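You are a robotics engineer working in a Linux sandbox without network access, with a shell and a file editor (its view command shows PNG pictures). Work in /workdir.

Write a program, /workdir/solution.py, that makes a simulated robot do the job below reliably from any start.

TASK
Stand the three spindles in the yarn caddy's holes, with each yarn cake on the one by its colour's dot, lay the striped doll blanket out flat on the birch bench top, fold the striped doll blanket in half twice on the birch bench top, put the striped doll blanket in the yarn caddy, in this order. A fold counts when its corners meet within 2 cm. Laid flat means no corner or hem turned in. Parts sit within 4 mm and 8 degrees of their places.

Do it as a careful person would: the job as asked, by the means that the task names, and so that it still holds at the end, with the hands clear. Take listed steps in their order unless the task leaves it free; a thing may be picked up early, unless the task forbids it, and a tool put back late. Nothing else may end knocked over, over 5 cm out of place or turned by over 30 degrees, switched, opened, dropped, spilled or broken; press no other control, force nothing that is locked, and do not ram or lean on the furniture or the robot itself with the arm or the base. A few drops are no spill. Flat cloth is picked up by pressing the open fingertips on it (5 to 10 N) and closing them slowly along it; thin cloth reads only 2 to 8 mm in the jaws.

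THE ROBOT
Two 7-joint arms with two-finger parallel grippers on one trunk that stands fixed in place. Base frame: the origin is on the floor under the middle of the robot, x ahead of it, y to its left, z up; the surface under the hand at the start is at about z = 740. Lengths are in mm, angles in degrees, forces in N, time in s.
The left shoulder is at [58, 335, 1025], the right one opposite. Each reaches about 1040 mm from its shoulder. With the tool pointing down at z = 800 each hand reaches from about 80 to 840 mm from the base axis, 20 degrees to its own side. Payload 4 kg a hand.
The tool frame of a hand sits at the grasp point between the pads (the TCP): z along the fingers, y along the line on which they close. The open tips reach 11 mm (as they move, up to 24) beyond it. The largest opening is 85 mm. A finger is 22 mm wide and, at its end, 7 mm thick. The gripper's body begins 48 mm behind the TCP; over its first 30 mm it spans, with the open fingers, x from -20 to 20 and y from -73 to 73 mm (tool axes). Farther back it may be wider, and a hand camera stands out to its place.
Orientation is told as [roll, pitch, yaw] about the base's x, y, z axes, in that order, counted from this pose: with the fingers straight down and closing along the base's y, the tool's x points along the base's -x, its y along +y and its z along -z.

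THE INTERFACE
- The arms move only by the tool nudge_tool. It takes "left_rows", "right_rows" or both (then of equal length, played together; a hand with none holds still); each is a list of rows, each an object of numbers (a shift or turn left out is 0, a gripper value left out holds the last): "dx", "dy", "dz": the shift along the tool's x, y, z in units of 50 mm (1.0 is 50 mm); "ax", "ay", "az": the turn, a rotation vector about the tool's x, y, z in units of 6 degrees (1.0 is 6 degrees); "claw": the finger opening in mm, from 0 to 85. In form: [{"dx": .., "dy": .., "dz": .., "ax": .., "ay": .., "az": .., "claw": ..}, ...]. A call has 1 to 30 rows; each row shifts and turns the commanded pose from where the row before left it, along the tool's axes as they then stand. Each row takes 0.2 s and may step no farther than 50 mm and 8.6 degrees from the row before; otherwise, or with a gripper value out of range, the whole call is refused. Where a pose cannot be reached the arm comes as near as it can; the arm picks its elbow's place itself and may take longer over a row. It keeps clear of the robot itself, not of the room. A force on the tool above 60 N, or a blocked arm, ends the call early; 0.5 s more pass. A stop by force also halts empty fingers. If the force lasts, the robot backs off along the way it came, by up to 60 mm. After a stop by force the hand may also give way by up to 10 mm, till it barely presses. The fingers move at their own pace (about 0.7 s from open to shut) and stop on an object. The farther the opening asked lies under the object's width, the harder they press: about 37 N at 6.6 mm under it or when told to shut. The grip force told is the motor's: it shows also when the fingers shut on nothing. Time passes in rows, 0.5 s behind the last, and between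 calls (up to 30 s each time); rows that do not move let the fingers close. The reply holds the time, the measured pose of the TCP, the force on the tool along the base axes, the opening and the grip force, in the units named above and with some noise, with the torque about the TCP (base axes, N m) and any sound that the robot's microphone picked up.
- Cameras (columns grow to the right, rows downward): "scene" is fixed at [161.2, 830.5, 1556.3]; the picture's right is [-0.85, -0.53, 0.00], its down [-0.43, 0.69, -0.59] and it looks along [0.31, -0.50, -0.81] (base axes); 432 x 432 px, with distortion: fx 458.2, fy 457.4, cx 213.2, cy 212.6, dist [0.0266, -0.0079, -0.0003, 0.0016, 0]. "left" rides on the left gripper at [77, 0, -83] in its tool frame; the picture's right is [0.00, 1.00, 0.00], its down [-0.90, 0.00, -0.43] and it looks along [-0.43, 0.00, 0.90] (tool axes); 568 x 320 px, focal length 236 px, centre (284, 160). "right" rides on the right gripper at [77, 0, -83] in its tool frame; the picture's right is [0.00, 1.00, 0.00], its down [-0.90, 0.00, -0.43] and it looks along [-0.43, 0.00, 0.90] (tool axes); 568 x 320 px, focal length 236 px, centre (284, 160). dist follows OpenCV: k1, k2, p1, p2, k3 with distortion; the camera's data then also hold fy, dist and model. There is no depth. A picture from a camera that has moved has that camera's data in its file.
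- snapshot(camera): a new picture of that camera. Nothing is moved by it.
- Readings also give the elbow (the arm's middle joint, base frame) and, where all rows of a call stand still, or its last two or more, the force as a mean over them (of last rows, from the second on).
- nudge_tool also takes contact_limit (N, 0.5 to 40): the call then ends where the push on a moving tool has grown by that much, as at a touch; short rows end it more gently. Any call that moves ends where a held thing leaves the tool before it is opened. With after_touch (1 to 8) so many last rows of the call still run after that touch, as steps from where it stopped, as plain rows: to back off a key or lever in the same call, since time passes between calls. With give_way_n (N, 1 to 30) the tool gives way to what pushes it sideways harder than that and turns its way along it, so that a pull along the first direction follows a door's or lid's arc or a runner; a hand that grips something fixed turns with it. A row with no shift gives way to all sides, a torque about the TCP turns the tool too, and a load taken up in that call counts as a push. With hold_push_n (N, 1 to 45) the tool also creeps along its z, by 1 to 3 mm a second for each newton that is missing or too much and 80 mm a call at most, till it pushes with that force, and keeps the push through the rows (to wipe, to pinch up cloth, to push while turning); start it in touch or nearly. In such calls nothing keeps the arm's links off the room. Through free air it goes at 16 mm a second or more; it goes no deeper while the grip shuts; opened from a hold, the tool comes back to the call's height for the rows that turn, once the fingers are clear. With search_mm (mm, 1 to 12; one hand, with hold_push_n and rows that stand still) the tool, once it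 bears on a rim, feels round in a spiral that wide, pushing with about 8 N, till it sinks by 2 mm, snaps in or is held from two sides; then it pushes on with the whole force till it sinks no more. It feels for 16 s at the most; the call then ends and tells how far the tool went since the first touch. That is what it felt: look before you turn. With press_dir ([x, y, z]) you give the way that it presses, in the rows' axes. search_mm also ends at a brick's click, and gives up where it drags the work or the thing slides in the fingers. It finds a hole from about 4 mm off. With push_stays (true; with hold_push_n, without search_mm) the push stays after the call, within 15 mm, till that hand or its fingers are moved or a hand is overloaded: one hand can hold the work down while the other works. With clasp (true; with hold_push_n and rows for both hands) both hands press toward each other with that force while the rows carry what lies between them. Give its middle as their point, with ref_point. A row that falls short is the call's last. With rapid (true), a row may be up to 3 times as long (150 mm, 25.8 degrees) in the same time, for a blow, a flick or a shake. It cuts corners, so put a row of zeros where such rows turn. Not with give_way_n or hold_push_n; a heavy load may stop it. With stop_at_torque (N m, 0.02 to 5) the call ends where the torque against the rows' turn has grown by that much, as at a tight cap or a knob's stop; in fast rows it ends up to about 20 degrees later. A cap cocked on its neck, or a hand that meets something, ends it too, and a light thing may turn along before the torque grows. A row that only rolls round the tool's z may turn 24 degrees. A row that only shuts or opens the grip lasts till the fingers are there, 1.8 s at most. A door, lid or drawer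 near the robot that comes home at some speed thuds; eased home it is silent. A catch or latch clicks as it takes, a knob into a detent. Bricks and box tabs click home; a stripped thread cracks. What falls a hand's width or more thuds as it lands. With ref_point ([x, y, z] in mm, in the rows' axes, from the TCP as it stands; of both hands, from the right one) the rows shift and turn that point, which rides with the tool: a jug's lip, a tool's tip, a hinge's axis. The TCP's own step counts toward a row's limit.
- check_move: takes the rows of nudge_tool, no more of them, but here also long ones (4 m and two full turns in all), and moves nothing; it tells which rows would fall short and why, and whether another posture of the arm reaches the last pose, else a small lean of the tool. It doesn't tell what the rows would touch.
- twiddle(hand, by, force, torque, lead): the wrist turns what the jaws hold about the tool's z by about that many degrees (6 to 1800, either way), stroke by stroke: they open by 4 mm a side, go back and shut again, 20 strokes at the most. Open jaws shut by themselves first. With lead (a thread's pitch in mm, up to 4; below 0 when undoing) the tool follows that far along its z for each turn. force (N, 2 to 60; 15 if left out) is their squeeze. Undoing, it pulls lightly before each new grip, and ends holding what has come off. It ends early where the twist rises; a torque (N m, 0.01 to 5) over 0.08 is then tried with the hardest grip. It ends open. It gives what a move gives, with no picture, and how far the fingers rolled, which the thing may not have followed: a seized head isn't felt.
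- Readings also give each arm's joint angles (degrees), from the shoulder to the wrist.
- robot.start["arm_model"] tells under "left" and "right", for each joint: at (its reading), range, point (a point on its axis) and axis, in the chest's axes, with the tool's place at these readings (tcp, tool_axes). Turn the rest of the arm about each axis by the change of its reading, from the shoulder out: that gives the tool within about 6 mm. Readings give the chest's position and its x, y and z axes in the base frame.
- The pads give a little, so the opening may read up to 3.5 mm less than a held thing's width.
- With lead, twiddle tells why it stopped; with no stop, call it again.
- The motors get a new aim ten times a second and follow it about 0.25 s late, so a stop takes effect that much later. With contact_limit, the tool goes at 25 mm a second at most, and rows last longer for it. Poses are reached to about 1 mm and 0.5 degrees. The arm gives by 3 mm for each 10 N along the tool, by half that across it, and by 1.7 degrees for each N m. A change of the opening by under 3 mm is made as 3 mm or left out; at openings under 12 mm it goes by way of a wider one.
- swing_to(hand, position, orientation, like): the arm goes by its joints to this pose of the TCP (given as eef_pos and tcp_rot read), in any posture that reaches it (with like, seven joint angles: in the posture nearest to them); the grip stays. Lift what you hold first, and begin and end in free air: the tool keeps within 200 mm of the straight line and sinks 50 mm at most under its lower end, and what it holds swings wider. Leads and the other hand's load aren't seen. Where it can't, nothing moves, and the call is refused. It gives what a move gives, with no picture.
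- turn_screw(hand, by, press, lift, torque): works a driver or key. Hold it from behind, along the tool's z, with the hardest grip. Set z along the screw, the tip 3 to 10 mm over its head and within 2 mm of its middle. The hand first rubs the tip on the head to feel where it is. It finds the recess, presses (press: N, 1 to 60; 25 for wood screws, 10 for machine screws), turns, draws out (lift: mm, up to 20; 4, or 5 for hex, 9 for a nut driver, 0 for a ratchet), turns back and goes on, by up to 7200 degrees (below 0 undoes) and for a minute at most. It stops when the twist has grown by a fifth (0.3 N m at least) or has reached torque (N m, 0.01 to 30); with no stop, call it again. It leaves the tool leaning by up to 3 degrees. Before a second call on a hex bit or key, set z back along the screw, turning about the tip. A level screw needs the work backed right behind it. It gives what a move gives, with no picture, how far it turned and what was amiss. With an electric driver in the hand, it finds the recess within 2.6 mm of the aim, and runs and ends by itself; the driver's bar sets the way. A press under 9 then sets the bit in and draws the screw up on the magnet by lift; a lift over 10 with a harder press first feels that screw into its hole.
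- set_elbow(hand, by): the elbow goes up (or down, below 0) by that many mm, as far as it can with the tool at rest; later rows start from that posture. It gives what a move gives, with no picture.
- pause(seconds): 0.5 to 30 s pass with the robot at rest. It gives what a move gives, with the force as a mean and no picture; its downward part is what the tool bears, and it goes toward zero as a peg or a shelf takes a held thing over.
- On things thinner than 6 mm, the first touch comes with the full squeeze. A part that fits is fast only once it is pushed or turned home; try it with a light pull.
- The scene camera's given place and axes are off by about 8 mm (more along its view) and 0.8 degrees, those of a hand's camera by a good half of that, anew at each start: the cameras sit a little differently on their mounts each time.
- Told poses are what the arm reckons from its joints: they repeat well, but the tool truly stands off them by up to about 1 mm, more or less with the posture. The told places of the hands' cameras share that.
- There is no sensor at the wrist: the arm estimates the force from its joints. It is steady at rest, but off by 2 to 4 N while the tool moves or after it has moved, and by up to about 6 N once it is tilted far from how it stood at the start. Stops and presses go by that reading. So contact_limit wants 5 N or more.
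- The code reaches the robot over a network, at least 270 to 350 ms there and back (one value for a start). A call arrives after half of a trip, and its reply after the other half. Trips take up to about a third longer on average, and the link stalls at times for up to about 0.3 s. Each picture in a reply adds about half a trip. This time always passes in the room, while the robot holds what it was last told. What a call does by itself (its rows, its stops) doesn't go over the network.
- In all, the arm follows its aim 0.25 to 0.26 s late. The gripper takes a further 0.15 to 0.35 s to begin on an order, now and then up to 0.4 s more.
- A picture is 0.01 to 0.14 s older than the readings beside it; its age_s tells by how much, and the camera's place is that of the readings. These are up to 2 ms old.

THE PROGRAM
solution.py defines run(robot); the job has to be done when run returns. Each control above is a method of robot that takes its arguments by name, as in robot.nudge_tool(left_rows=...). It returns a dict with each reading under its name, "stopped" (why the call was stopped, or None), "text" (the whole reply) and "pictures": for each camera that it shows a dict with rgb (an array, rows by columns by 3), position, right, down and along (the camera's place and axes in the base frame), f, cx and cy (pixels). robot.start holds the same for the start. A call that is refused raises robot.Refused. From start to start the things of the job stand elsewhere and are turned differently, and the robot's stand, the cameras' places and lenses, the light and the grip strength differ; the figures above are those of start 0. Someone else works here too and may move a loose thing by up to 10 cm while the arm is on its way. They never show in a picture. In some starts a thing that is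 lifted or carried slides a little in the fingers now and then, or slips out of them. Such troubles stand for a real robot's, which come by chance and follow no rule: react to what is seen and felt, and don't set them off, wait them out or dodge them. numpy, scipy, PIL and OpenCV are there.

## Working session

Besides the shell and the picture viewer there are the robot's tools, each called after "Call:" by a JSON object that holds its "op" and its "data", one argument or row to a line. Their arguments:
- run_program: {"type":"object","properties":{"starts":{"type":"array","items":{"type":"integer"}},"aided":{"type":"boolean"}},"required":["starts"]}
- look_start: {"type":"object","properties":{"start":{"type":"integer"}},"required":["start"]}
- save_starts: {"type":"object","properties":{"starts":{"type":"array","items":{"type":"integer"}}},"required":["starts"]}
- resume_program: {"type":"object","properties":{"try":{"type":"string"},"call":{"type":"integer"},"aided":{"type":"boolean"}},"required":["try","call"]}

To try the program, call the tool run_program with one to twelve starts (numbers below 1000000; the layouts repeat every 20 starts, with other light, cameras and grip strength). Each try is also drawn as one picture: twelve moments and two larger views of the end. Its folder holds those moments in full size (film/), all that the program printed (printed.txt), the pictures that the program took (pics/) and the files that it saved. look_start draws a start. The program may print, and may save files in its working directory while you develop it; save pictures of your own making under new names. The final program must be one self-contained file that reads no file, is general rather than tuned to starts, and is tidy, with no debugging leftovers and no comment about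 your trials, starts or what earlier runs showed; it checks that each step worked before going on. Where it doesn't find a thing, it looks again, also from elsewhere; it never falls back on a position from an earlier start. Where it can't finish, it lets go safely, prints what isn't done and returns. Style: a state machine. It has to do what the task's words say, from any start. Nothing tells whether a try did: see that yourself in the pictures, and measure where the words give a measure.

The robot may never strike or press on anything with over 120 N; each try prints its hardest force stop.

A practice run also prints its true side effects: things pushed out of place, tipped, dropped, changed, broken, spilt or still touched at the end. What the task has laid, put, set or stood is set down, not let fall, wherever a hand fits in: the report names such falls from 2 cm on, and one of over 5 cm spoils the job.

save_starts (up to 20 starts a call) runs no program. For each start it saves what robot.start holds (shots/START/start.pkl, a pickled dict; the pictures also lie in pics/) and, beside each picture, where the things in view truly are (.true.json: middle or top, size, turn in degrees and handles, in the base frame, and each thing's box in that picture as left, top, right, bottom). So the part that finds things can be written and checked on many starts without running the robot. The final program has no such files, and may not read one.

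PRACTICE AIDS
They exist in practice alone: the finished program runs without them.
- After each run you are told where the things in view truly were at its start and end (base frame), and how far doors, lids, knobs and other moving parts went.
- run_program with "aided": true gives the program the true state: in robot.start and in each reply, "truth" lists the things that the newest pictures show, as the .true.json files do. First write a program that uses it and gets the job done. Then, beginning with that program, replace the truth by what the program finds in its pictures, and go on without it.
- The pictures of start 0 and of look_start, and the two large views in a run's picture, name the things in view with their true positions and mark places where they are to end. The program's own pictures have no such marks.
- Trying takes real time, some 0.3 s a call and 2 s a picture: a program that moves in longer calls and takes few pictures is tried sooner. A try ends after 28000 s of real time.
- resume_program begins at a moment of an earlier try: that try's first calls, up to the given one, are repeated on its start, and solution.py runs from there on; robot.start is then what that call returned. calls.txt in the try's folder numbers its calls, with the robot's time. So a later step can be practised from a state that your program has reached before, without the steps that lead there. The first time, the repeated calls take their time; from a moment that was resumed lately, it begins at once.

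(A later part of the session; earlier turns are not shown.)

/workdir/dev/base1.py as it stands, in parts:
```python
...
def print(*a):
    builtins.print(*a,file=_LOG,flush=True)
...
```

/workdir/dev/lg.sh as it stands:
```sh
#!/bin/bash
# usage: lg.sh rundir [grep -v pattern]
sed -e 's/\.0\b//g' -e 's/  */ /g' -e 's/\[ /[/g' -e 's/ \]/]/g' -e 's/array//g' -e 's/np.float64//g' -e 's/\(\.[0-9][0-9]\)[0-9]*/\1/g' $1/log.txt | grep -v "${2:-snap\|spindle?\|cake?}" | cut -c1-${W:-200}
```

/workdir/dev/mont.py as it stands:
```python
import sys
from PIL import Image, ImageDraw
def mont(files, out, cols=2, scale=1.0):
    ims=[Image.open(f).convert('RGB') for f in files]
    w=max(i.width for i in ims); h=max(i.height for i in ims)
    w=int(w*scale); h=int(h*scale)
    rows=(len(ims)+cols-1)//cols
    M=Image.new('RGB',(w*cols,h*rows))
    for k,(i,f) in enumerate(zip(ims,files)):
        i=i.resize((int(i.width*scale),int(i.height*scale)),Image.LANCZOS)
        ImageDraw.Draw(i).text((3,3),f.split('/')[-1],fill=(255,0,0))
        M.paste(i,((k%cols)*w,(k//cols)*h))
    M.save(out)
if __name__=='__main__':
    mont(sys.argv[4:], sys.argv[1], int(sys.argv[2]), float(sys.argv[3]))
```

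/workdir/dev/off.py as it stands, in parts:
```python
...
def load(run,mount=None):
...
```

```bash
cd /workdir; for n in 100 101 103 105 108; do echo "=== $n"; W=230 dev/lg.sh runs/026_start$n 'snap\|spindle?\|cake?\|stands?\|sits?\|hole [012]' | grep -B5 SETBACK | head -24; done
```

```text
=== 100
 #46 nudge l [274.2 567.4 918.1 -59.8 80. -0.] F [1.6 3.6 -4.] o 11.5 39 q [-107 67 -42 93 -18 88 135] t105/158 
 #47 nudge l [274.8 567.8 853. -59.8 80. 0.1] F [1.9 3.1 -4.9] o 11.5 38 q [-106 75 -39 90 -14 84 139] t107/161 
 #48 nudge l [273.3 567. 850.4 -59.9 80. 0.] F [2.2 2.7 -6.1] o 11.5 39 q [-106 75 -39 91 -14 84 139] t108/162 
 #50 nudge l [272.9 567.9 819. -60. 80.3 0.1] F [0.3 4.1 0.1] o 11.5 39 q [-105 79 -38 88 -12 84 140] t112/170 
 seat None [-0.9 0.1 -1.8]
SETBACK a part does not go home
=== 101
 #69 nudge l [437.5 642.9 918.3 -39.7 80.2 0.3] F [2.3 -3.2 1.6] o 11.5 41 q [-91 64 -30 88 -47 76 140] t166/228 
 #70 nudge l [437.8 643.5 853.6 -39.7 80.1 0.4] F [3.5 -3.8 1.9] o 11.5 41 q [-90 72 -28 86 -45 74 144] t168/230 
 #71 nudge l [436.8 643.4 850.7 -40.4 79.7 -0.1] F [4.1 -2.9 1.5] o 11.5 41 q [-90 72 -28 85 -44 75 144] t169/232 
 #73 nudge l [436.3 643.6 820.2 -40.3 80.3 0.1] F [4.1 -4.1 8.4] o 11.5 41 q [-90 76 -27 83 -44 74 145] t173/242 
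 seat None [-0.9 -0.1 -0.6]
SETBACK a part does not go home
--
 #298 nudge r [499.5 25.3 767.5 -154.3 -5.9 -0.3] F [-0.3 -2.2 5.6] o 4.8 8 q [26 52 -24 87 30 42 143] t714/1517 
 #299 nudge l [314.8 176.1 1108.9 89.9 -5.8 0.3] F [2. -2.2 -0.4] o 3.3 41 q [25 -4 0 99 -6 83 -114] t720/1538 
 #299 nudge r [314.9 -18.2 1110.2 -90.1 -6.1 -0.3] F [-0.5 2.1 0.7] o 4.8 8 q [0 47 -109 84 47 102 172] t720/1538 
 #300 nudge l [471.6 176.7 894.8 90. -5.9 0.3] F [1.4 -1.7 1.2] o 3.3 41 q [18 26 2 103 -9 50 -100] t724/1553 SHORT
 #300 nudge r [458.3 -18.9 908. -90.1 -6.2 -0.4] F [-0.7 1.9 1.] o 4.8 8 q [5 89 -124 89 90 117 176] t724/1553 SHORT
SETBACK a move ended early: out of reach
--
 #301 nudge r [460.4 -17.5 908.3 -90.7 -5.8 -0.5] F [-1.1 1.2 0.1] o 4.8 8 q [5 89 -123 88 90 117 175] t726/1572 SHORT
 #302 nudge l [471.3 176.3 895.3 90. -6.2 -0.3] F [1.2 -0.2 1.] o 50 0 q [18 26 2 104 -9 49 -100] t730/1578 
 #302 nudge r [460.5 -17.8 908.5 -90.8 -5.7 -0.4] F [-1.2 0.6 0.1] o 50 0 q [5 89 -123 88 90 117 175] t730/1578 
 #303 nudge l [471.1 176.2 975.9 90. -6.2 -0.4] F [1.2 0.2 -0.2] o 50 0 q [19 20 4 96 -8 62 -102] t731/1579 SHORT
 #303 nudge r [457.7 -18.1 958.1 -91.2 -5.9 0.1] F [-1.3 1.6 0.2] o 50 0 q [5 82 -123 85 85 118 175] t731/1579 SHORT
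SETBACK a move ended early: out of reach
=== 103
 #68 nudge l [314.4 490.4 850.4 -89.9 80.2 -0.] F [2. 3.4 2.6] o 11.5 37 q [-80 74 -33 85 -12 95 144] t155/244 
 #70 nudge l [314.2 490.8 819.7 -90.2 80. -0.2] F [0.3 3.6 5.3] o 11.5 37 q [-79 78 -32 83 -10 94 145] t160/252 stopped in row 17 (left hand): the force on the tool changed by as much as was asked; the commanded pose now lies on t
 seat stopped in row 17 (left hand): the force on the tool changed [-0.2 0.3 -1.1]
 #71 nudge l [315.1 491.3 819.9 -90.1 80. -0.1] F [0.9 2.9 3.7] o 34.6 0 q [-79 78 -32 83 -10 94 145] t162/255 
 #72 nudge l [313.4 549.2 887.7 -89.9 79.5 0.4] F [2.6 3. 2.3] o 85.3 0 q [-81 73 -34 74 -12 106 141] t163/257 stopped in row 4 (left hand): the arm was blocked; the commanded pose is now the measured one 
SETBACK a move ended early: stopped in row 4 (left hand): the arm was blocked; the commanded pose is now the measured one
=== 105
 #70 nudge l [362.6 543. 850.5 -69.8 79.7 -0.4] F [0.3 -1.5 -0.7] o 11.6 37 q [-89 76 -38 83 -18 86 137] t161/246 
 #72 nudge l [361.9 543.1 819.6 -69.8 79.8 -0.4] F [0.2 -2.6 0.5] o 11.6 37 q [-88 79 -36 82 -17 86 139] t166/254 stopped in row 17 (left hand): the force on the tool changed by as much as was asked; the commanded pose now lies on
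 seat stopped in row 17 (left hand): the force on the tool changed [-0.8 -0. -1.2]
 #73 nudge l [361.9 543.2 819.6 -69.8 79.8 -0.4] F [-0.2 -2.5 -0.4] o 34.3 0 q [-88 79 -36 82 -17 86 139] t168/256 
 #74 nudge l [353.9 567.6 872.1 -70.1 79.9 0.2] F [0.1 -2.1 -0.2] o 34.8 0 q [-90 74 -38 79 -18 92 136] t169/257 stopped in row 4 (left hand): the force on the tool passed its limit at 60 N (the readings are from after the stop); 
SETBACK a move ended early: stopped in row 4 (left hand): the force on the tool passed its limit at 60 N (the readings are from after the stop); the commanded pose is now the measured one
=== 108
 #68 nudge l [358.5 521.7 850.2 -69.8 80.1 0.1] F [-3.1 -3.7 0.5] o 11.5 23 q [-79 69 -18 89 -32 90 153] t152/209 
 #70 nudge l [358.2 522.4 820.1 -69.8 80.1 0.] F [-1.6 -3.9 0.5] o 11.5 23 q [-78 72 -16 87 -32 89 155] t157/216 stopped in row 17 (left hand): the force on the tool changed by as much as was asked; the commanded pose now lies on 
 seat stopped in row 17 (left hand): the force on the tool changed [-0.5 0.8 -0.7]
 #71 nudge l [358.3 522.4 820. -70.3 80.2 0.] F [-1.6 -2.9 -0.6] o 34.4 0 q [-78 72 -16 86 -32 90 155] t159/219 
 #72 nudge l [341. 569.3 884.1 -70.4 79.8 -0.4] F [-3.1 -4.3 -1.3] o 73.9 2 q [-80 67 -16 81 -31 100 149] t161/220 stopped in row 3 (left hand): the force on the tool passed its limit at 60 N (the readings are from after the stop)
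SETBACK a move ended early: stopped in row 3 (left hand): the force on the tool passed its limit at 60 N (the readings are from after the stop); the commanded pose is now the measured one
```

```bash
cd /workdir; cat > dev/sl.sh <<'EOF'
#!/bin/bash
# states only
W=${W:-170} dev/lg.sh $1 'snap\|spindle?\|cake?\|stands?\|sits?\|hole [012]\|   #\|moved?\|lane\|track\|^parts\|STATE survey\|STATE let_go\|STATE start\|STATE inspect' | sed -e 's/; the commanded.*//' -e 's/stopped in row//' -e 's/the force on the tool changed/touch/'
EOF
chmod +x dev/sl.sh; dev/sl.sh runs/026_start101 | sed -n '/STATE spread/,$p' | head -90; grep -n "over_hole(20)\|over_hole(50)\|SPINDLE_OPENING, HAND" -A2 tmp/src_old1/d_caddy.py
```

```text
STATE spread
 hold [('left', ([327.4, 151.4]), 57), ('right', ([316.5, 4.]), -56)] 154
 #162 nudge l [341.1 147. 862.9 57.5 -6.3 0.2] F [1.4 -0.1 2.8] o 41.4 0 q [12 22 -20 122 2 38 -89] t363/545 
 #163 nudge r [328. 10.6 862.2 -55.8 -6.1 -0.2] F [-1.3 1.7 0.7] o 42.2 0 q [60 29 18 107 -20 46 -86] t367/551 
 #165 nudge l [341. 146. 788.4 57.4 -6.3 0.1] F [1.7 -0.4 2.5] o 41.4 0 q [16 32 -16 126 5 23 -91] t369/556 
 #165 nudge r [327.1 10.6 787.6 -55.8 -6.2 -0.2] F [-0.5 1.9 1.4] o 42.2 0 q [56 38 13 110 -26 34 -80] t369/556 
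 #166 nudge l [340.9 145.6 766. 57.3 -6.2 -0.2] F [1.7 -1.4 6.1] o 42.2 1 q [17 36 -14 127 6 19 -91] t371/562 
 #166 nudge r [328. 11.3 765.4 -55.8 -6.2 0.1] F [-0.7 0.5 6.6] o 42.5 1 q [55 40 12 111 -27 31 -79] t371/562 
 #167 nudge l [355.7 137.1 767.7 57.5 -6.5 0.1] F [-0.6 1.3 3.7] o 5.5 8 q [17 36 -14 124 5 22 -90] t374/575 
 #167 nudge r [341.7 19.8 767.5 -55.7 -6.3 -0.3] F [-4.2 -1.4 6.8] o 5.5 9 q [55 41 12 107 -26 34 -79] t374/575 
 #168 nudge l [355.7 137.1 767.7 57.5 -6.5 0.1] F [-0.6 1.3 3.8] o 5.5 8 q [17 36 -14 124 5 22 -90] t375/581 
 #168 nudge r [341.7 19.8 767.5 -55.7 -6.3 -0.3] F [-4.3 -1.4 6.8] o 5.5 9 q [55 41 12 107 -26 34 -79] t375/581 
 #169 nudge l [317.3 162.1 1111.8 90.2 -6.3 -0.1] F [1.8 -3.4 -1.8] o 5.2 6 q [13 -3 -13 98 -6 82 -116] t379/602 
 #169 nudge r [314.5 9.5 1110.5 -90.1 -6.4 -0.3] F [-0.8 4.5 -0.6] o 5.2 6 q [72 12 29 83 -11 83 -133] t379/602 
 #170 nudge l [639.1 162.1 785.9 90.1 -6.3 0.3] F [-0.2 -3.5 -0.1] o 5.2 6 q [8 54 -9 71 1 54 -104] t384/623 
 #170 nudge r [636. 9.9 786.1 -89.9 -6.2 -0.5] F [-2.4 3.3 0.1] o 5.2 7 q [37 62 24 54 -30 66 -104] t384/623 
 #171 nudge l [669.4 163.1 785.7 90.3 -6.3 0.3] F [0.4 -1. 0.4] o 55.9 0 q [8 58 -8 63 1 58 -104] t386/630 
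 #171 nudge r [666.2 7.7 783.7 -90.1 -6.2 -0.3] F [-2.3 1.4 0.2] o 55.9 0 q [34 67 24 45 -30 71 -105] t386/630 
 #172 nudge l [669.8 163.3 865.7 90.3 -6.3 0.3] F [2.5 -1.5 -0.3] o 55.9 0 q [9 52 -8 58 0 68 -104] t388/632 
 #172 nudge r [667.1 7.5 863.3 -90.1 -6.2 -0.3] F [-0.4 0.6 0.6] o 55.9 0 q [34 62 25 39 -28 80 -107] t388/632 
 #173 nudge r [328.8 -329.8 1079.4 -0.2 -0.1 0.2] F [-0.3 1.3 -0.1] o 84.7 0 q [20 -6 18 106 2 80 -3] t393/637 
 #174 nudge l [373.7 88.9 1131.2 -1.4 25. -0.4] F [2.5 -0.5 -0.7] o 84.7 0 q [26 -1 -25 97 20 68 -55] t397/642 
survey [508. 74.] True [266, 261]
CLOTH [[333, -51, 743], [349, 223, 746], [684, 194, 743], [668, -73, 743]] open 1 top 751 spread 435.2/435.2
 shape 1 across [334.9 335.5 339.5] along [266.9 273.1 276.3] cut [2.1 3.1 3.6 1.8] filled 0.80
STATE spread
 hold [('left', ([345.7, 177.5]), 87), ('right', ([336.1, -7.]), 267)] 185
 #176 nudge l [360.4 179.9 863. 86.8 -6.2 0.3] F [-0.2 -0.4 1.3] o 42.2 0 q [13 20 -10 124 -4 35 -105] t402/655 
 #177 nudge r [347.9 -9.4 863. -93.3 -6. -0.3] F [-1.1 1.3 0.5] o 42.2 0 q [53 27 11 110 -15 40 -126] t408/667 
 #179 nudge l [359.7 179.6 788. 86.8 -6.2 0.3] F [2.3 0.4 -0.2] o 42.2 0 q [14 31 -9 128 -4 20 -104] t410/671 
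 #179 nudge r [347.4 -9.8 788.3 -93.3 -5.9 -0.3] F [-1.1 2.1 0.9] o 42.2 0 q [50 36 8 114 -19 28 -121] t410/671 
 #180 nudge l [360. 179. 765.6 86.7 -6.2 0.] F [1.5 -0.3 4.2] o 42.2 1 q [15 34 -8 129 -4 15 -104] t412/682 
 #180 nudge r [347.3 -9.2 765.7 -93.4 -6. -0.2] F [-2.5 0.6 6.7] o 42.5 1 q [50 39 6 114 -20 24 -120] t412/682 
 #181 nudge l [377.1 178.7 768. 87. -6.3 -0.] F [0.1 -0.1 3.6] o 5.2 8 q [13 35 -10 126 -2 17 -106] t415/695 
 #181 nudge r [364.2 -10.5 767.7 -93.1 -6.2 -0.4] F [-3. 1.3 5.2] o 5.5 7 q [48 39 6 112 -20 26 -118] t415/695 
 #182 nudge l [377.1 178.7 768. 87. -6.3 -0.] F [0.1 -0.1 3.6] o 5.2 9 q [13 35 -10 126 -2 17 -106] t416/700 
 #182 nudge r [364.2 -10.5 767.7 -93.1 -6.2 -0.4] F [-3.4 1.4 5.3] o 5.5 6 q [48 39 6 112 -20 26 -118] t416/700 
 #183 nudge l [317.2 169.3 1110.9 89.9 -6.3 0.2] F [0.8 -0.7 -1.] o 5.2 8 q [14 -3 -11 98 -6 83 -114] t420/722 
 #183 nudge r [314.9 -18.6 1110.1 -90.2 -6.1 -0.5] F [0.2 1.8 -0.9] o 5.2 6 q [57 9 12 85 -6 82 -135] t420/722 
 #184 nudge l [638.8 169.3 786. 90.3 -6.2 0.1] F [-0.4 -0.6 0.1] o 5.2 8 q [9 54 -6 72 -1 53 -102] t426/748 
 #184 nudge r [636.7 -18.8 784.1 -90.3 -6.1 -0.3] F [-3.1 0.4 0.1] o 5.2 6 q [30 60 12 58 -18 62 -106] t426/748 
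 #185 nudge l [669.4 169.3 785.5 90.3 -6.2 0.3] F [-0.6 -0.1 0.6] o 55.9 0 q [9 57 -6 63 -1 58 -102] t428/754 
 #185 nudge r [666. -18.5 783.9 -90.3 -6. -0.3] F [-2.5 0.8 0.2] o 55.9 0 q [29 64 12 49 -18 67 -107] t428/754 
 #186 nudge l [669.4 170.2 866.3 90.3 -6.2 0.2] F [2.9 -1. 0.5] o 55.9 0 q [8 52 -7 59 0 68 -103] t429/756 
 #186 nudge r [666.7 -18.7 864.7 -90.3 -6. -0.2] F [-1.7 0.8 -0.1] o 55.9 0 q [29 59 13 44 -17 76 -109] t429/756 
 #187 nudge r [329.2 -331.5 1080.2 -0.2 -0.4 0.4] F [0.2 1.9 -0.1] o 84.7 0 q [4 -5 4 105 0 80 0] t434/760 
 #188 nudge l [373.4 81.5 1131.6 -2.4 24.7 0.] F [2.4 -0.7 0.] o 85.1 0 q [29 0 -23 96 20 69 -55] t438/767 
survey [508. 80.] True [270, 266]
CLOTH [[674, -62, 743], [682, 212, 743], [344, 223, 743], [338, -55, 743]] open 1 top 747 spread 436/436
 shape 1 across [337.9 336.9 339.8] along [273. 276.4 278.4] cut [4.7 2.2 2.4 2.6] filled 0.81
SHAPE 1 [[676, -62], [680, 211], [338, -55], [343, 221]]
STATE fold_once
 #190 nudge l [669.4 199.1 864.6 89.2 -0.2 0.] F [2.5 -0.1 0.5] o 41.4 0 q [10 52 -4 59 3 69 -103] t443/774 
 #191 nudge r [662.4 -48.6 863.1 89.1 0.2 0.3] F [-0.5 2.3 0.6] o 42.5 0 q [21 60 -12 44 10 78 60] t447/779 
 #193 nudge l [669. 198.6 788.2 89.1 -0.2 0.] F [3.7 -0.8 0.8] o 41.4 0 q [10 57 -5 64 5 60 -104] t449/782 
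 #193 nudge r [662. -48.6 787.3 88.9 0.2 0.4] F [-0.7 1.5 1.2] o 42.5 0 q [21 64 -12 49 11 68 59] t449/782 
 #194 nudge l [667.9 198.3 765.5 89.1 -0.2 0.1] F [1.2 -1.6 3.] o 41.4 0 q [10 59 -5 64 5 57 -104] t451/786 
 #194 nudge r [661.1 -49. 764.9 89. 0.3 0.5] F [-1.3 0.5 4.9] o 42.5 1 q [21 65 -12 50 11 66 59] t451/786 
 #195 nudge l [650.5 198.8 767.4 89.2 -0.2 0.1] F [3.3 -2. 2.9] o 5.5 8 q [10 56 -5 69 4 55 -104] t454/796 
 #195 nudge r [644.4 -47.7 767.5 89.1 0.6 -0.1] F [1.7 2.3 3.] o 5.9 13 q [21 62 -12 56 11 62 58] t454/796 
 #196 nudge l [650.5 198.8 767.4 89.2 -0.2 0.1] F [3.3 -2. 3.] o 5.5 7 q [10 56 -5 69 4 55 -104] t455/799 
 #196 nudge r [644.4 -47.7 767.5 89.1 0.6 -0.1] F [1.8 2.4 3.2] o 5.9 13 q [21 62 -12 56 11 62 58] t455/799 
 #197 nudge l [394.5 200.4 789.4 89.2 -0.2 0.2] F [3. -1.4 -0.2] o 5.2 6 q [17 32 -5 122 6 26 -116] t460/845 
 #197 nudge r [386.9 -48.1 789.2 89.1 0.1 0.7] F [-2.2 1.1 0.6] o 4.4 41 q [32 39 -13 108 13 36 37] t460/845 
 #198 nudge l [370.7 201.5 789.3 89.2 -0.3 0.2] F [3.1 -1. 1.1] o 60.7 0 q [18 31 -5 126 6 23 -117] t462/857 
 #198 nudge r [362.1 -48.3 789. 89.2 0.2 0.4] F [0.5 0.6 0.5] o 60.3 0 q [34 37 -12 112 13 33 34] t462/857 
 #199 nudge l [370.3 201.4 869.7 89.2 -0.3 0.] F [1.5 0.2 0.7] o 60.3 0 q [17 19 -6 122 3 39 -114] t463/859 
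 #199 nudge r [362.3 -47.8 869.3 89.2 0.3 0.3] F [-0.3 1.8 0.] o 60.3 0 q [31 28 -16 107 10 46 37] t463/859 
 #200 nudge r [329.2 -331.4 1080.7 -0.4 -0.2 0.3] F [-1.2 1.3 -0.7] o 85.1 0 q [5 -6 5 105 0 80 0] t467/863 
 #201 nudge l [302.5 93.6 1131.5 -7. 24.7 0.] F [2.7 -1. -0.1] o 85.1 0 q [35 -9 -22 103 16 70 -54] t471/866 
survey [415.4 78.5] True [277, 267]
CLOTH [[329, -61, 746], [327, 212, 748], [350, 222, 743], [342, -56, 743]] open 0.51 top 757 spread 283.8/283.8
 shape 2 across [168.1 173. 174.1] along [279.1 278. 280.5] cut [2.9 9.2 2. 2.2] filled 0.78
SHAPE 2 [[330, -61], [329, 218], [498, -61], [502, 217]]
STATE fold_twice
 #203 nudge l [417. 201.3 863.6 -0.6 -0.3 -0.3] F [1. -0.3 0.1] o 42.2 0 q [13 25 -9 114 5 42 -24] t476/871 
 #205 nudge l [417.1 202.3 788.5 -0.6 -0.3 -0.3] F [1.1 -1.8 0.5] o 42.2 0 q [14 34 -7 118 7 28 -25] t478/875 
 #206 nudge l [416.9 201.4 767.2 -0.7 -0.3 -0.5] F [0.2 -0.2 7.7] o 42.2 1 q [15 37 -6 119 7 25 -26] t480/877 
 #207 nudge l [417.3 184.6 769.5 -0.7 -0.1 0.] F [1.5 3.2 7.] o 7.8 32 q [18 37 -5 118 7 26 -28] t482/886 
 #208 nudge l [417.3 184.7 769.5 -0.7 -0.1 0.] F [1.3 3.2 6.9] o 7.8 32 q [18 37 -5 118 7 26 -28] t484/889 
 #209 nudge l [412.5 -24.2 792. -0.7 -0.3 0.1] F [2.1 0.1 1.5] o 6.7 29 q [42 43 -5 94 5 43 -48] t488/902 
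 #210 nudge l [412.5 -24.4 792.2 -0.7 -0.3 0.] F [1.9 -0.2 1.1] o 59.9 0 q [42 43 -5 94 5 43 -48] t491/912 
 #211 nudge l [412.2 -23.8 872.2 -0.6 -0.2 -0.1] F [1. -0.9 0.3] o 59.9 0 q [41 36 -6 90 4 54 -48] t492/917 
 #212 nudge l [289.8 14.3 1132. -0.3 24.6 -0.3] F [2.6 -3.6 -1.6] o 84.7 0 q [64 2 -8 93 24 77 -76] t495/920 
survey [415. 6.3] True [186, 124, 60]
CLOTH [[329, -59, 745], [327, -64, 750], [346, -53, 759], [342, -54, 743]] open 0.26 top 783 spread 23.7/22
 shape 3 across [168.7 167.2 178.8] along [145.3 127.8 155.6] cut [4.2 11.3 1.9 3.3] filled 0.30
 shape 2 across [171.5 169.2 182.1] along [147.3 130. 159.1] cut [4.6 11.5 1.6 2.8] filled 0.30
STATE spread
 hold [('left', ([358.4, 80.3]), 188)] 0
161:        body.grip(SPINDLE_OPENING, HAND)
162:        body.go(HAND, over_hole(20), np.r_[shifted(over_hole(50), at(-70 * toward(heading), 0)), 85])
163-        self.spindle_in[index] = spindle_stands(self.eyes.look(HAND), self.caddy.hole(index))
164-        log('TRUTH', self.spindle_in, self.caddy.hole(index), truth('caddy spindle'))  #DBG
```

View /workdir/runs/026_start105/film.png

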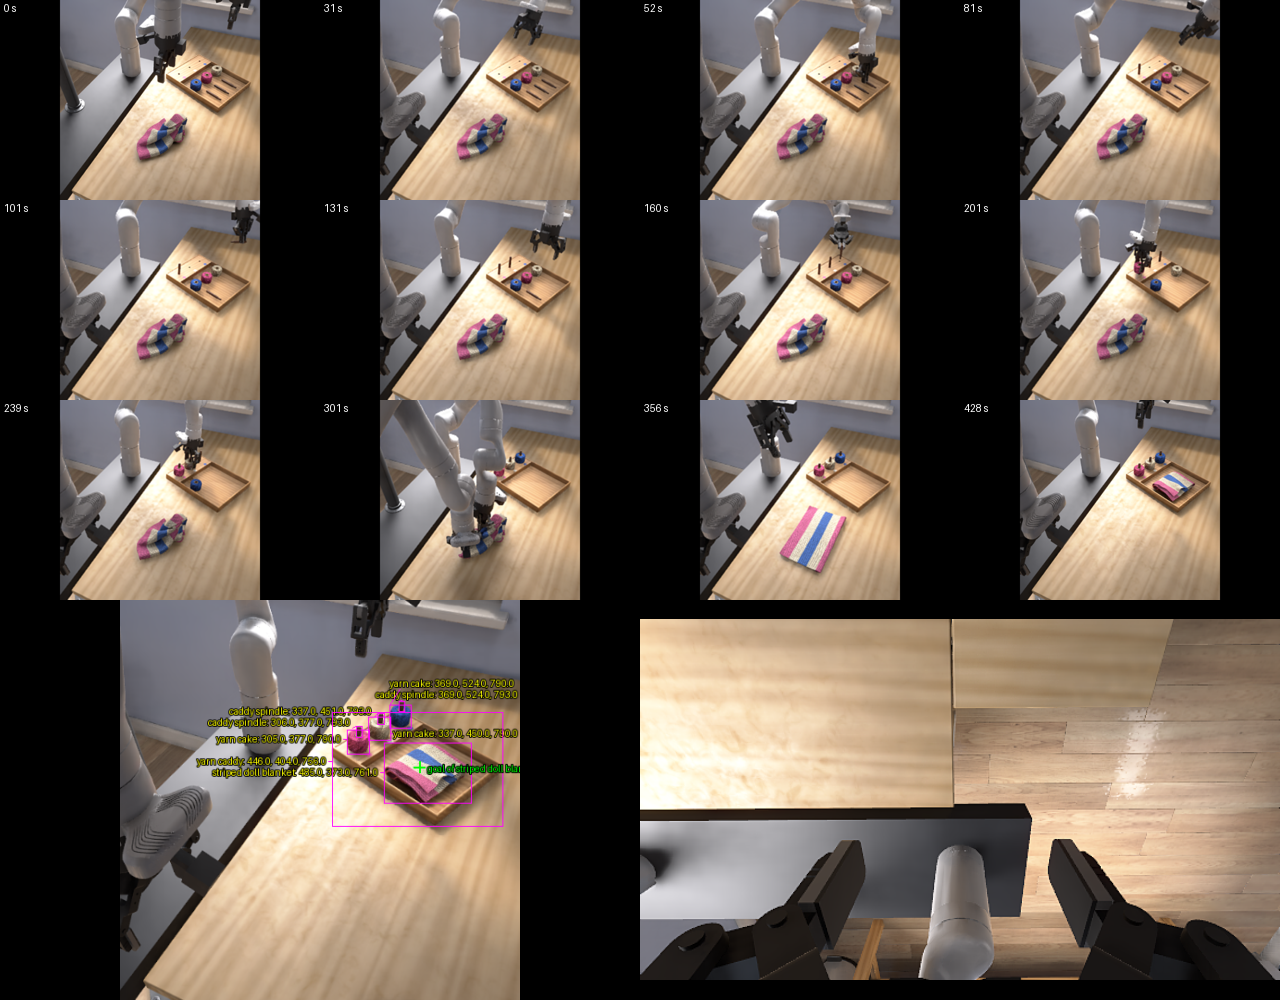

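```bash
cd /workdir; ls runs/026_start105/film | head -20; python3 - <<'EOF'
import json,glob
for n in range(20):
    d=json.load(open(f'shots/{n}/pics/000_scene.json')); T=json.load(open(f'shots/{n}/pics/000_scene.true.json'))['things']
    b=[t for t in T if 'bench' in t['name']][0]; c=[t for t in T if t['name']=='yarn caddy' and 'centre' in t][0]
    print(n,b['top'][:2],c['centre'][:2],c['yaw'],d['position'],d['along'])
EOF
python3 dev/mont.py tmp/m.png 4 0.8 $(for n in 3 5 8 9 11 2 6 18; do echo shots/$n/pics/000_scene.png; done)
```

```text
00_0s.png
01_31s.png
02_52s.png
03_81s.png
04_101s.png
05_131s.png
06_160s.png
07_201s.png
08_239s.png
09_301s.png
10_356s.png
11_428s.png
0 [635.0, 455.0] [402.0, 552.0] 91.0 [161.2, 830.5, 1556.3] [0.3082, -0.4987, -0.8101]
1 [585.0, 405.0] [523.0, 506.0] 64.0 [682.9, 745.0, 1645.3] [-0.2328, -0.4659, -0.8537]
2 [635.0, 455.0] [507.0, 618.0] 156.0 [609.5, 930.0, 1666.3] [-0.1362, -0.512, -0.8481]
3 [585.0, 305.0] [451.0, 430.0] 108.0 [660.8, -465.5, 1546.2] [-0.3435, 0.6001, -0.7224]
4 [685.0, 405.0] [543.0, 541.0] 125.0 [730.6, 920.0, 1581.9] [-0.2409, -0.5982, -0.7643]
5 [585.0, 305.0] [446.0, 404.0] 67.0 [12.5, 699.0, 1461.4] [0.5087, -0.4941, -0.7051]
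6 [635.0, 455.0] [443.0, 621.0] 163.0 [633.5, -519.9, 1918.1] [-0.1558, 0.602, -0.7831]
7 [635.0, 455.0] [497.0, 607.0] -158.0 [-87.1, 936.2, 1435.4] [0.5622, -0.5201, -0.643]
8 [585.0, 305.0] [487.0, 428.0] 93.0 [641.9, -471.9, 1532.6] [-0.3101, 0.619, -0.7216]
9 [585.0, 255.0] [346.0, 404.0] -175.0 [-933.0, 627.0, 1910.4] [0.7399, -0.2994, -0.6024]
10 [635.0, 305.0] [477.0, 448.0] -132.0 [683.9, -515.5, 1489.3] [-0.3299, 0.6713, -0.6637]
11 [585.0, 305.0] [390.0, 425.0] -90.0 [691.5, -596.9, 1866.4] [-0.2714, 0.5768, -0.7705]
12 [585.0, 455.0] [385.0, 526.0] 31.0 [135.8, 1049.1, 1842.7] [0.2227, -0.5514, -0.804]
13 [635.0, 455.0] [484.0, 517.0] -19.0 [601.0, 830.5, 1540.2] [-0.1729, -0.5815, -0.795]
14 [585.0, 405.0] [458.0, 474.0] -15.0 [791.4, -445.3, 1849.5] [-0.353, 0.5271, -0.773]
15 [585.0, 305.0] [498.0, 452.0] 166.0 [688.8, -428.8, 1588.8] [-0.3477, 0.5738, -0.7415]
16 [585.0, 405.0] [479.0, 493.0] 57.0 [812.4, 912.8, 1899.9] [-0.3217, -0.4762, -0.8184]
17 [585.0, 455.0] [472.0, 537.0] -21.0 [685.2, -461.1, 1356.3] [-0.3876, 0.7584, -0.5239]
18 [635.0, 305.0] [440.0, 425.0] -90.0 [705.1, -544.8, 1365.3] [-0.378, 0.7264, -0.574]
19 [635.0, 355.0] [440.0, 475.0] -90.0 [373.5, 911.4, 1447.9] [0.033, -0.7019, -0.7115]
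```

View /workdir/tmp/m.png

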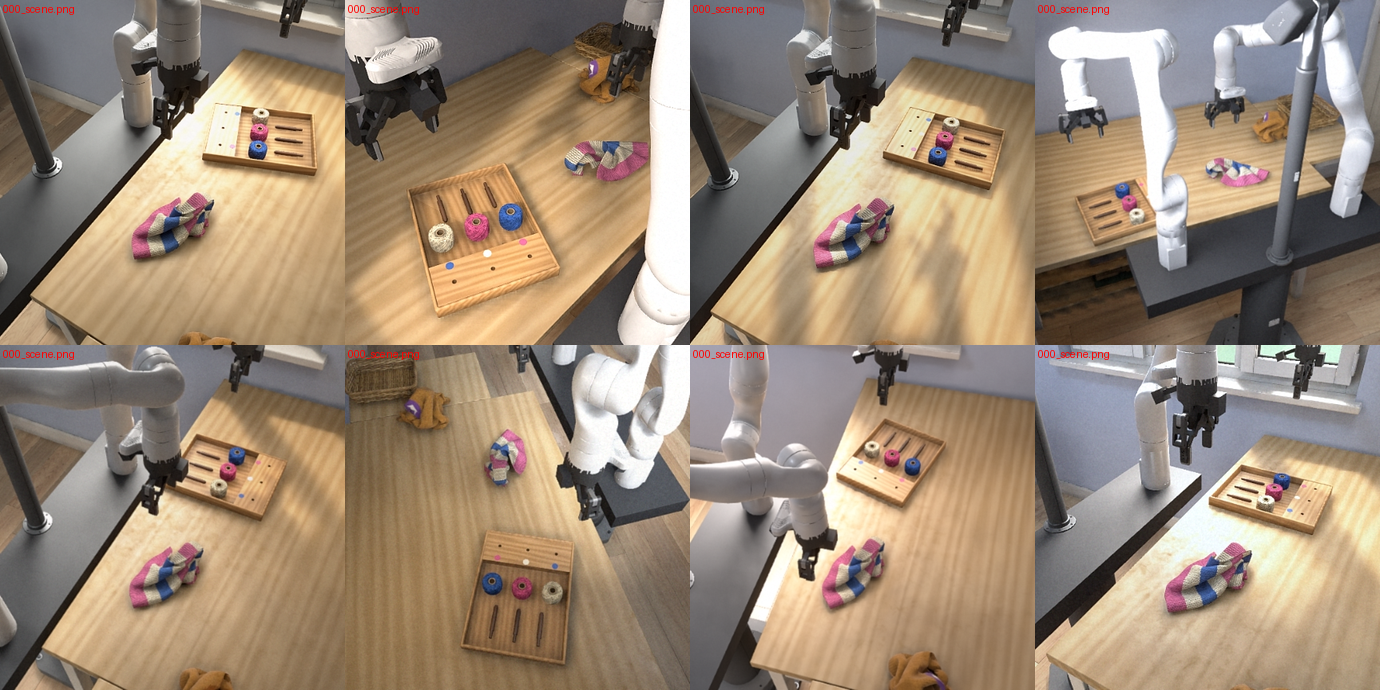

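```bash
cd /workdir; python3 - <<'EOF'
import json,cv2,numpy as np
ims=[]
for n in (18,17,10,15):
    d=json.load(open(f'shots/{n}/pics/000_scene.json')); T=json.load(open(f'shots/{n}/pics/000_scene.true.json'))['things']
    b=[t for t in T if 'bench' in t['name']][0]['top']
    im=cv2.resize(cv2.imread(f'shots/{n}/pics/000_scene.png'),None,fx=2,fy=2,interpolation=cv2.INTER_CUBIC)
    A=np.array([d['right'],d['down'],d['along']]); P=np.array(d['position'])
    def px(p):
        l=A@(np.array(p)-P); return (int((d['cx']+d['f']*l[0]/l[2]+.25)*2),int((d['cy']+d.get('fy',d['f'])*l[1]/l[2]+.25)*2))
    e=b[1]+615
    for (y,z,c) in ((e,740,(0,0,255)),(e-10,900,(0,255,0)),(e-10,940,(255,0,0))):
        for x in range(int(b[0]-800),int(b[0]+391),50): cv2.circle(im,px([x,y,z]),2,c,-1)
    ims.append(im[:400])
cv2.imwrite('tmp/m.png',np.vstack([np.hstack(ims[:2]),np.hstack(ims[2:])]))
EOF
```

```text
(no output)
```

View /workdir/tmp/m.png

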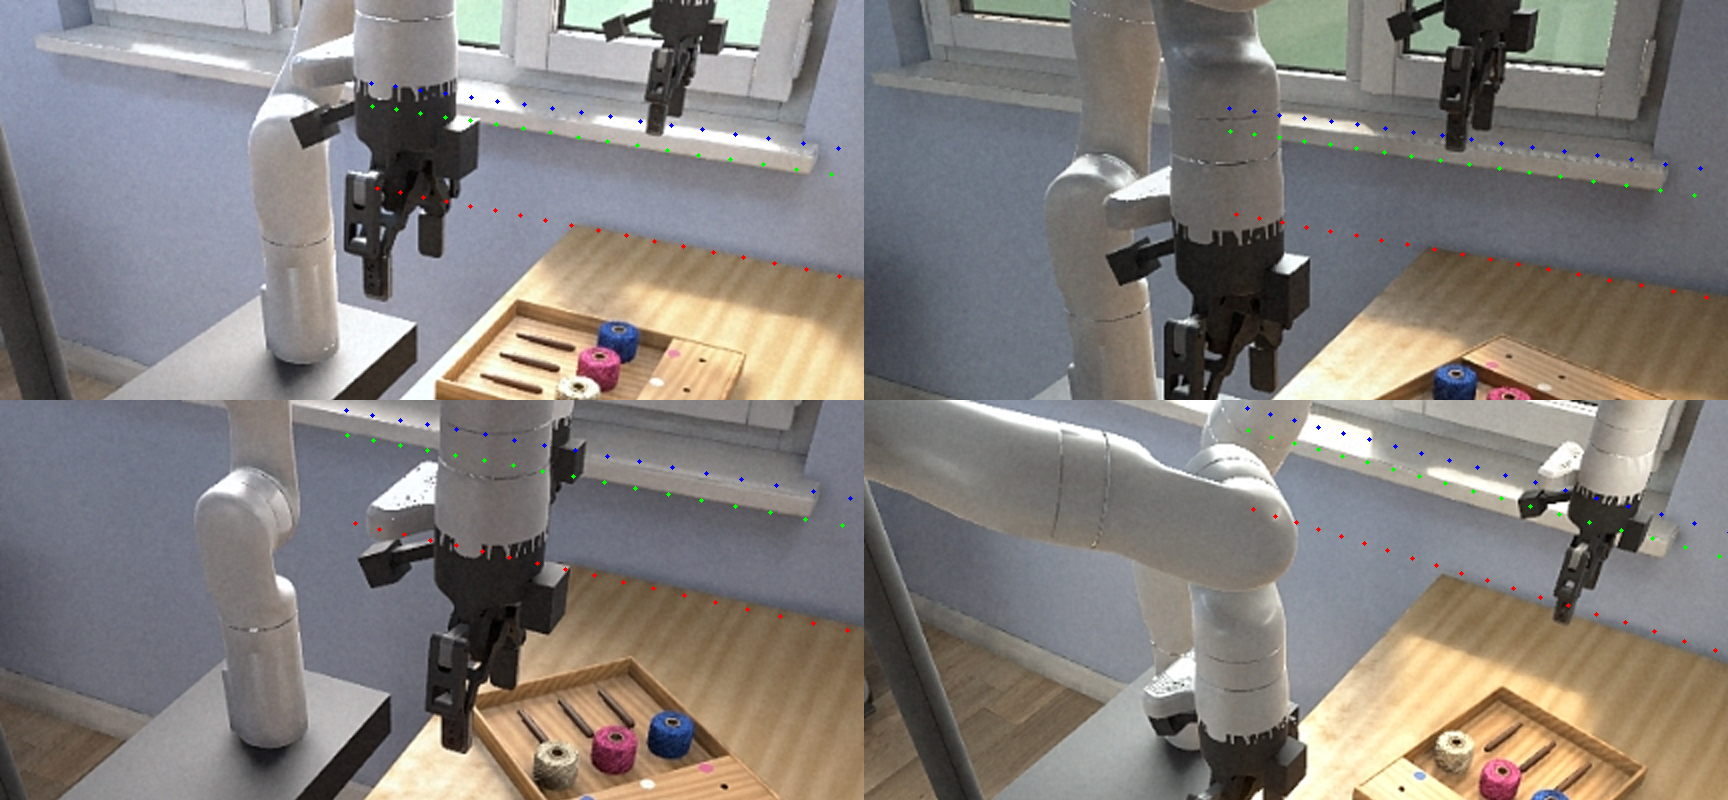

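```bash
cd /workdir; sed -i 's/\\|   #\\|/\\|^ #\\|/' dev/sl.sh; W=200 dev/lg.sh runs/026_start109 'snap\|cake?\|stands?\|sits?\|^ #\|STATE' | tail -12; echo; cat runs/026_start1*/log.txt | grep "   hole [012]" | awk '{print $4,$6,$8,$10}' | sort | uniq -c; cat runs/026_start1*/log.txt | grep "   track" | awk '{print $2,$3, ($5>1.5?"moved>1.5":"still")}' | sort | uniq -c; cat runs/026_start1*/log.txt | grep "   seat" | sed -e 's/stopped in row.*changed/touch/' | awk '{printf "%s | ",$0} END{print ""}' | sed -e 's/   seat //g' -e 's/  */ /g'
```

```text
caddy [355.8 286.3] -175.5 mount [4.3 -4.4 2.3 -0.1 0.2 0.1] miss 0.11 offset [0.3 -0.4 0.]
 track False 4 moved 0.3 miss 0.13
 hole 0 memory True bare False stands True cake False
 hole 1 memory True bare False stands True cake False
 hole 2 memory False bare True stands False cake False
 spindle? [279.6 487.6 751.5] 94.6 1 [22 20 17 19 15 15 -18 -41 -45 -33]
 spindle? [181.9 414.7 745.5] 89.4 1 [3 0 2 2 6 0 -5 -178 -183 -181]
 spindle? [434.3 296.1 775.5] 111.3 1 [29 29 2 0 1 -5 -24 -52 -57 -49]
 spindle? [383.4 567.1 751.5] 4.8 1 [10 7 11 11 0 0 0 -50 -62 -74]
 spindle? [274. 558.7 751.5] 3.5 1 [12 12 9 7 0 -1 0 -54 -68 -81]
 spindle? [225.6 363.5 751.5] 93.6 1 [18 19 15 25 2 -20 -3 -72 -92 -117]
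parts 1 ['pink', 'cream', 'blue']

      3 False False True False
     89 False True False False
     44 True False False True
    130 True False True False
     45 True False True True
      1 True True True True
      1 FAILED  still
     10 False 3 moved>1.5
     85 False 3 still
     40 False 4 still
     27 False 5 still
     23 False 6 still
touch [ 1.1 -0.7 -0.8] | None [-0.9 0.1 -1.8] | touch [-0.5 0.1 -0.5] | touch [-0.6 0.3 -1.3] | touch [ 0.7 -0.1 1.1] | touch [ 0.7 -0.7 -0.5] | touch [-0.1 1. 0.2] | touch [-0.4 0.6 -0.4] | touch [-0.4 0.5 0.8] | None [-0.9 -0.1 -0.6] | touch [ 1.4 -2.7 -1.3] | touch [0.5 0.2 0.2] | touch [ 0.6 -0.2 -0.3] | touch [-0.8 0. 0.5] | touch [-0.1 -0.4 -1.5] | touch [ 0.4 -0.6 -2.6] | touch [-1.7 0.8 -0.4] | touch [-0.4 -0.6 0.2] | touch [-0.4 0.4 0.6] | touch [ 0.2 0.5 -0.2] | touch [ 0.7 -0.8 -0.7] | touch [ 1.3 1. -1.4] | touch [-0.2 0.3 -1.1] | touch [0.5 0.1 1.1] | touch [0.5 0.7 0.2] | touch [0.5 0.1 0.9] | touch [ 0. -0.4 0.8] | touch [-0.4 0.4 -0.5] | touch [-0.9 0.3 -1.7] | touch [-0.1 0.4 0.6] | touch [-0.8 0.5 0.5] | touch [-0.6 -0.2 0.8] | touch [ 1.5 -3.3 -0.9] | touch [-0.3 -0.3 -0.9] | touch [-0.8 -0. -1.2] | touch [-0.5 0.3 0.3] | touch [-0.4 0.3 0.8] | touch [-0.2 -0.7 1. ] | touch [-0.1 -0.4 0.5] | touch [ 0.6 0.1 -0.8] | touch [-0.6 0.4 -1.8] | touch [ 0.8 -0. 0.7] | touch [-0.1 0.7 0.5] | touch [-0. 1. 0.] | touch [-0.1 -0.3 -0.7] | touch [ 0.2 -0.1 -1.4] | touch [ 0.5 -0.6 -0.2] | touch [ 0.6 -0. 1. ] | touch [0.1 0.7 0.3] | touch [-0.2 -0.3 1.1] | touch [ 0.5 -0.4 -1.3] | touch [ 0.7 0.6 -1.2] | touch [-0.5 0.8 -0.7] | touch [0.2 0.4 0. ] | touch [-0.3 0. 0.5] | touch [0.4 0.3 0.7] | touch [-0.4 0.3 0.3] | touch [ 0. -0.5 0.1] | touch [-0.1 -0.5 0.9] | touch [-0.5 -1.2 0.3] | touch [-0.1 -1.1 -0.1] | touch [0. 0.1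 0.1] | touch [0.2 0.2 0.2] | touch [-0.1 0.6 1.8] | touch [-0.6 -0.6 -0.3] | touch [ 0.2 -0.6 0.2] | touch [-0. -0.6 1. ] | touch [ 0.3 -0.7 0.6] | touch [ 1.7 -0.1 0.5] | touch [1.1 0.2 0.7] | 
```

```bash
cd /workdir; for n in 102 111; do echo "=== $n"; dev/sl.sh runs/026_start$n | sed -n '/STATE spread/,$p' | head -48; done
```

```text
=== 102
STATE spread
 hold [('left', ([379.9, 205.1]), 57), ('right', ([367.4, 55.]), -55)] 158
SETBACK a move ended early:  13 (left hand): the held thing left the tool
survey [526. 93.5] True [205, 77]
CLOTH [[461, 101, 742], [401, 221, 743], [486, 46, 761], [669, -31, 744]] open 0.44 top 781 spread 367.9/367.9
 shape 1 across [234.7 309.9 295.2] along [207.6 116.5 246.2] cut [7.3 7.1 3.5 19.9] filled 0.18
STATE spread
 hold [('left', ([588.9, 95.7]), 191)] 0
survey [544. 94.5] True [110, 81]
CLOTH [[454, 7, 794], [401, 101, 743], [619, 34, 743], [564, 178, 743]] open 0.36 top 794 spread 228.1/228.1
 shape 1 across [164.3 124.1 208.4] along [233.4 281.9 283.7] cut [4. 26.1 22.4 13.7] filled 0.17
STATE spread
 hold [('left', ([470.7, 151.6]), 171)] 0
SETBACK a move ended early: out of reach
SETBACK a move ended early: out of reach
survey [406. 102.5] True [137]
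CLOTH [[424, 167, 743], [471, 198, 743], [399, 140, 743], [373, 90, 742]] open 0.26 top 820 spread 145.8/145.8
 shape 1 across [196.5 233.3 236.8] along [131.7 76.6 142.2] cut [10.2 5.7 13.6 19.9] filled 0.42
STATE spread
 hold [('left', ([333.3, 6.7]), -18)] 0
survey [525.5 156.5] True [268, 118]
CLOTH [[443, 62, 742], [427, 136, 743], [586, 280, 743], [580, 138, 755]] open 0.51 top 778 spread 260.7/260.7
 shape 1 across [323.5 287.8 328.1] along [188.7 110.4 220.5] cut [20.1 12.1 4.2 17.9] filled 0.37
STATE spread
 hold [('right', ([650.8, 105.]), -171), ('left', ([615. , 249.2]), 133)] 187
SETBACK a move ended early:  20 (left hand): the held thing left the tool
SETBACK a move ended early: out of reach
survey [413.5 23.] True [149, 81, 72, 69]
CLOTH [[405, 15, 742], [401, 47, 743], [431, 119, 743], [427, 0, 810]] open 0.27 top 821 spread 136.6/119.1
 shape 1 across [163.6 161.1 180.5] along [159.7 130.3 191.8] cut [20.7 20.9 7.2 24.3] filled 0.21
STATE spread
 hold [('left', ([342.4, -68.1]), -26)] 0
survey [520.5 137.5] True [140, 100]
CLOTH [[590, 205, 749], [595, 237, 743], [356, 100, 757], [405, 80, 743]] open 0.39 top 773 spread 275.8/275.5
 shape 1 across [274.4 283.1 282.4] along [115.6 146. 215.6] cut [2.5 8. 4.9 3.2] filled 0.40
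STATE spread
 hold [('left', ([675.3, 151.6]), 125)] 0
survey [508. 148.5] True [126, 81]
CLOTH [[631, 223, 756], [594, 163, 742], [339, 166, 753], [361, 107, 744]] open 0.43 top 783 spread 297.5/297.5
 shape 1 across [309.7 305. 320.9] along [101.3 126.5 161.9] cut [12.3 10.6 3.4 2.6] filled 0.41
STATE spread
 hold [('left', ([670.5, 132.8]), 96)] 0
survey [509.5 147.] True [125, 106]
CLOTH [[646, 223, 753], [599, 152, 742], [340, 195, 744], [338, 121, 756]] open 0.49 top 782 spread 324.5/324.5
 shape 1 across [323.6 312.9 341.8] along [151.2 126.6 171.] cut [31.4 9.5 3.6 4.] filled 0.47
STATE spread
 hold [('left', ([674.5, 130.]), 92)] 0
survey [509. 112.5] True [284, 114]
=== 111
STATE spread
 hold [('left', ([438.3, 97.1]), 174)] 0
SETBACK a move ended early:  5 (left hand): the held thing left the tool
SETBACK a move ended early: out of reach
survey [379. -20.5] True [58]
CLOTH [[407, -17, 743], [401, 89, 742], [355, 87, 748], [322, -107, 743]] open 0.26 top 807 spread 211.3/211.3
STATE spread
 hold [('left', ([343. , 50.6]), 268)] 0
survey [543. 36.] True [160]
CLOTH [[361, 33, 743], [471, 98, 743], [635, 88, 747], [451, 103, 743]] open 0.37 top 790 spread 279.5/279.5
STATE spread
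 hold [('left', ([585.6, 70.6]), 161)] 0
SETBACK a move ended early: out of reach
SETBACK a move ended early: out of reach
survey [489.5 38.5] True [209]
CLOTH [[493, 67, 742], [481, 32, 742], [539, -7, 750], [549, 107, 746]] open 0.22 top 802 spread 114.5/114.4
STATE spread
 hold [('left', ([546.5, 111.]), 147)] 0
survey [514.5 69.] True [245]
CLOTH [[375, 169, 743], [342, 68, 743], [457, 9, 754], [681, 65, 746]] open 0.51 top 777 spread 339/339
 shape 1 across [108.3 165.8 228.8] along [242.3 323.7 321.3] cut [11.1 4. 9.6 12.5] filled 0.18
STATE spread
 hold [('right', ([500.6, -30.9]), -176), ('left', ([648.9, 38.1]), 31)] 164
SETBACK a move ended early: out of reach
SETBACK a move ended early: out of reach
survey [413.5 49.] True [182]
CLOTH [[321, 190, 743], [316, -83, 743], [488, -55, 760], [496, 159, 758]] open 0.53 top 802 spread 302/301.6
STATE spread
 hold [('left', ([501.9, 132.7]), 96)] 0
survey [552.5 46.5] True [277, 201]
CLOTH [[543, 179, 743], [441, 37, 744], [459, -85, 743], [675, 61, 752]] open 0.44 top 783 spread 277/277
 shape 1 across [149.5 176.4 199.8] along [207.2 264.4 268.1] cut [2.8 3.4 33.6 24.3] filled 0.21
STATE spread
 hold [('right', ([502.5, -75.1]), -168), ('left', ([662.3, 22.2]), 67)] 196
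SETBACK a move ended early: out of reach
SETBACK a move ended early: out of reach
survey [451.5 108.5] True [97]
CLOTH [[450, 229, 743], [361, 85, 743], [362, 0, 743], [465, 237, 758]] open 0.41 top 789 spread 258.8/258.4
STATE spread
 hold [('left', ([412.6, 162.2]), 202)] 0
survey [594.5 108.] True [157]
CLOTH [[543, 103, 753], [546, 89, 762], [565, 6, 743], [596, 88, 775]] open 0.28 top 795 spread 100/99.5
STATE spread
 hold [('left', ([588. , 24.6]), 38)] 0
survey [496. 131.5] True [71, 59]
CLOTH [[407, 121, 748], [603, 106, 748], [407, 25, 743], [348, 166, 743]] open 0.39 top 785 spread 262/262
STATE spread
 hold [('left', ([406.4, 76.4]), 248)] 0
```

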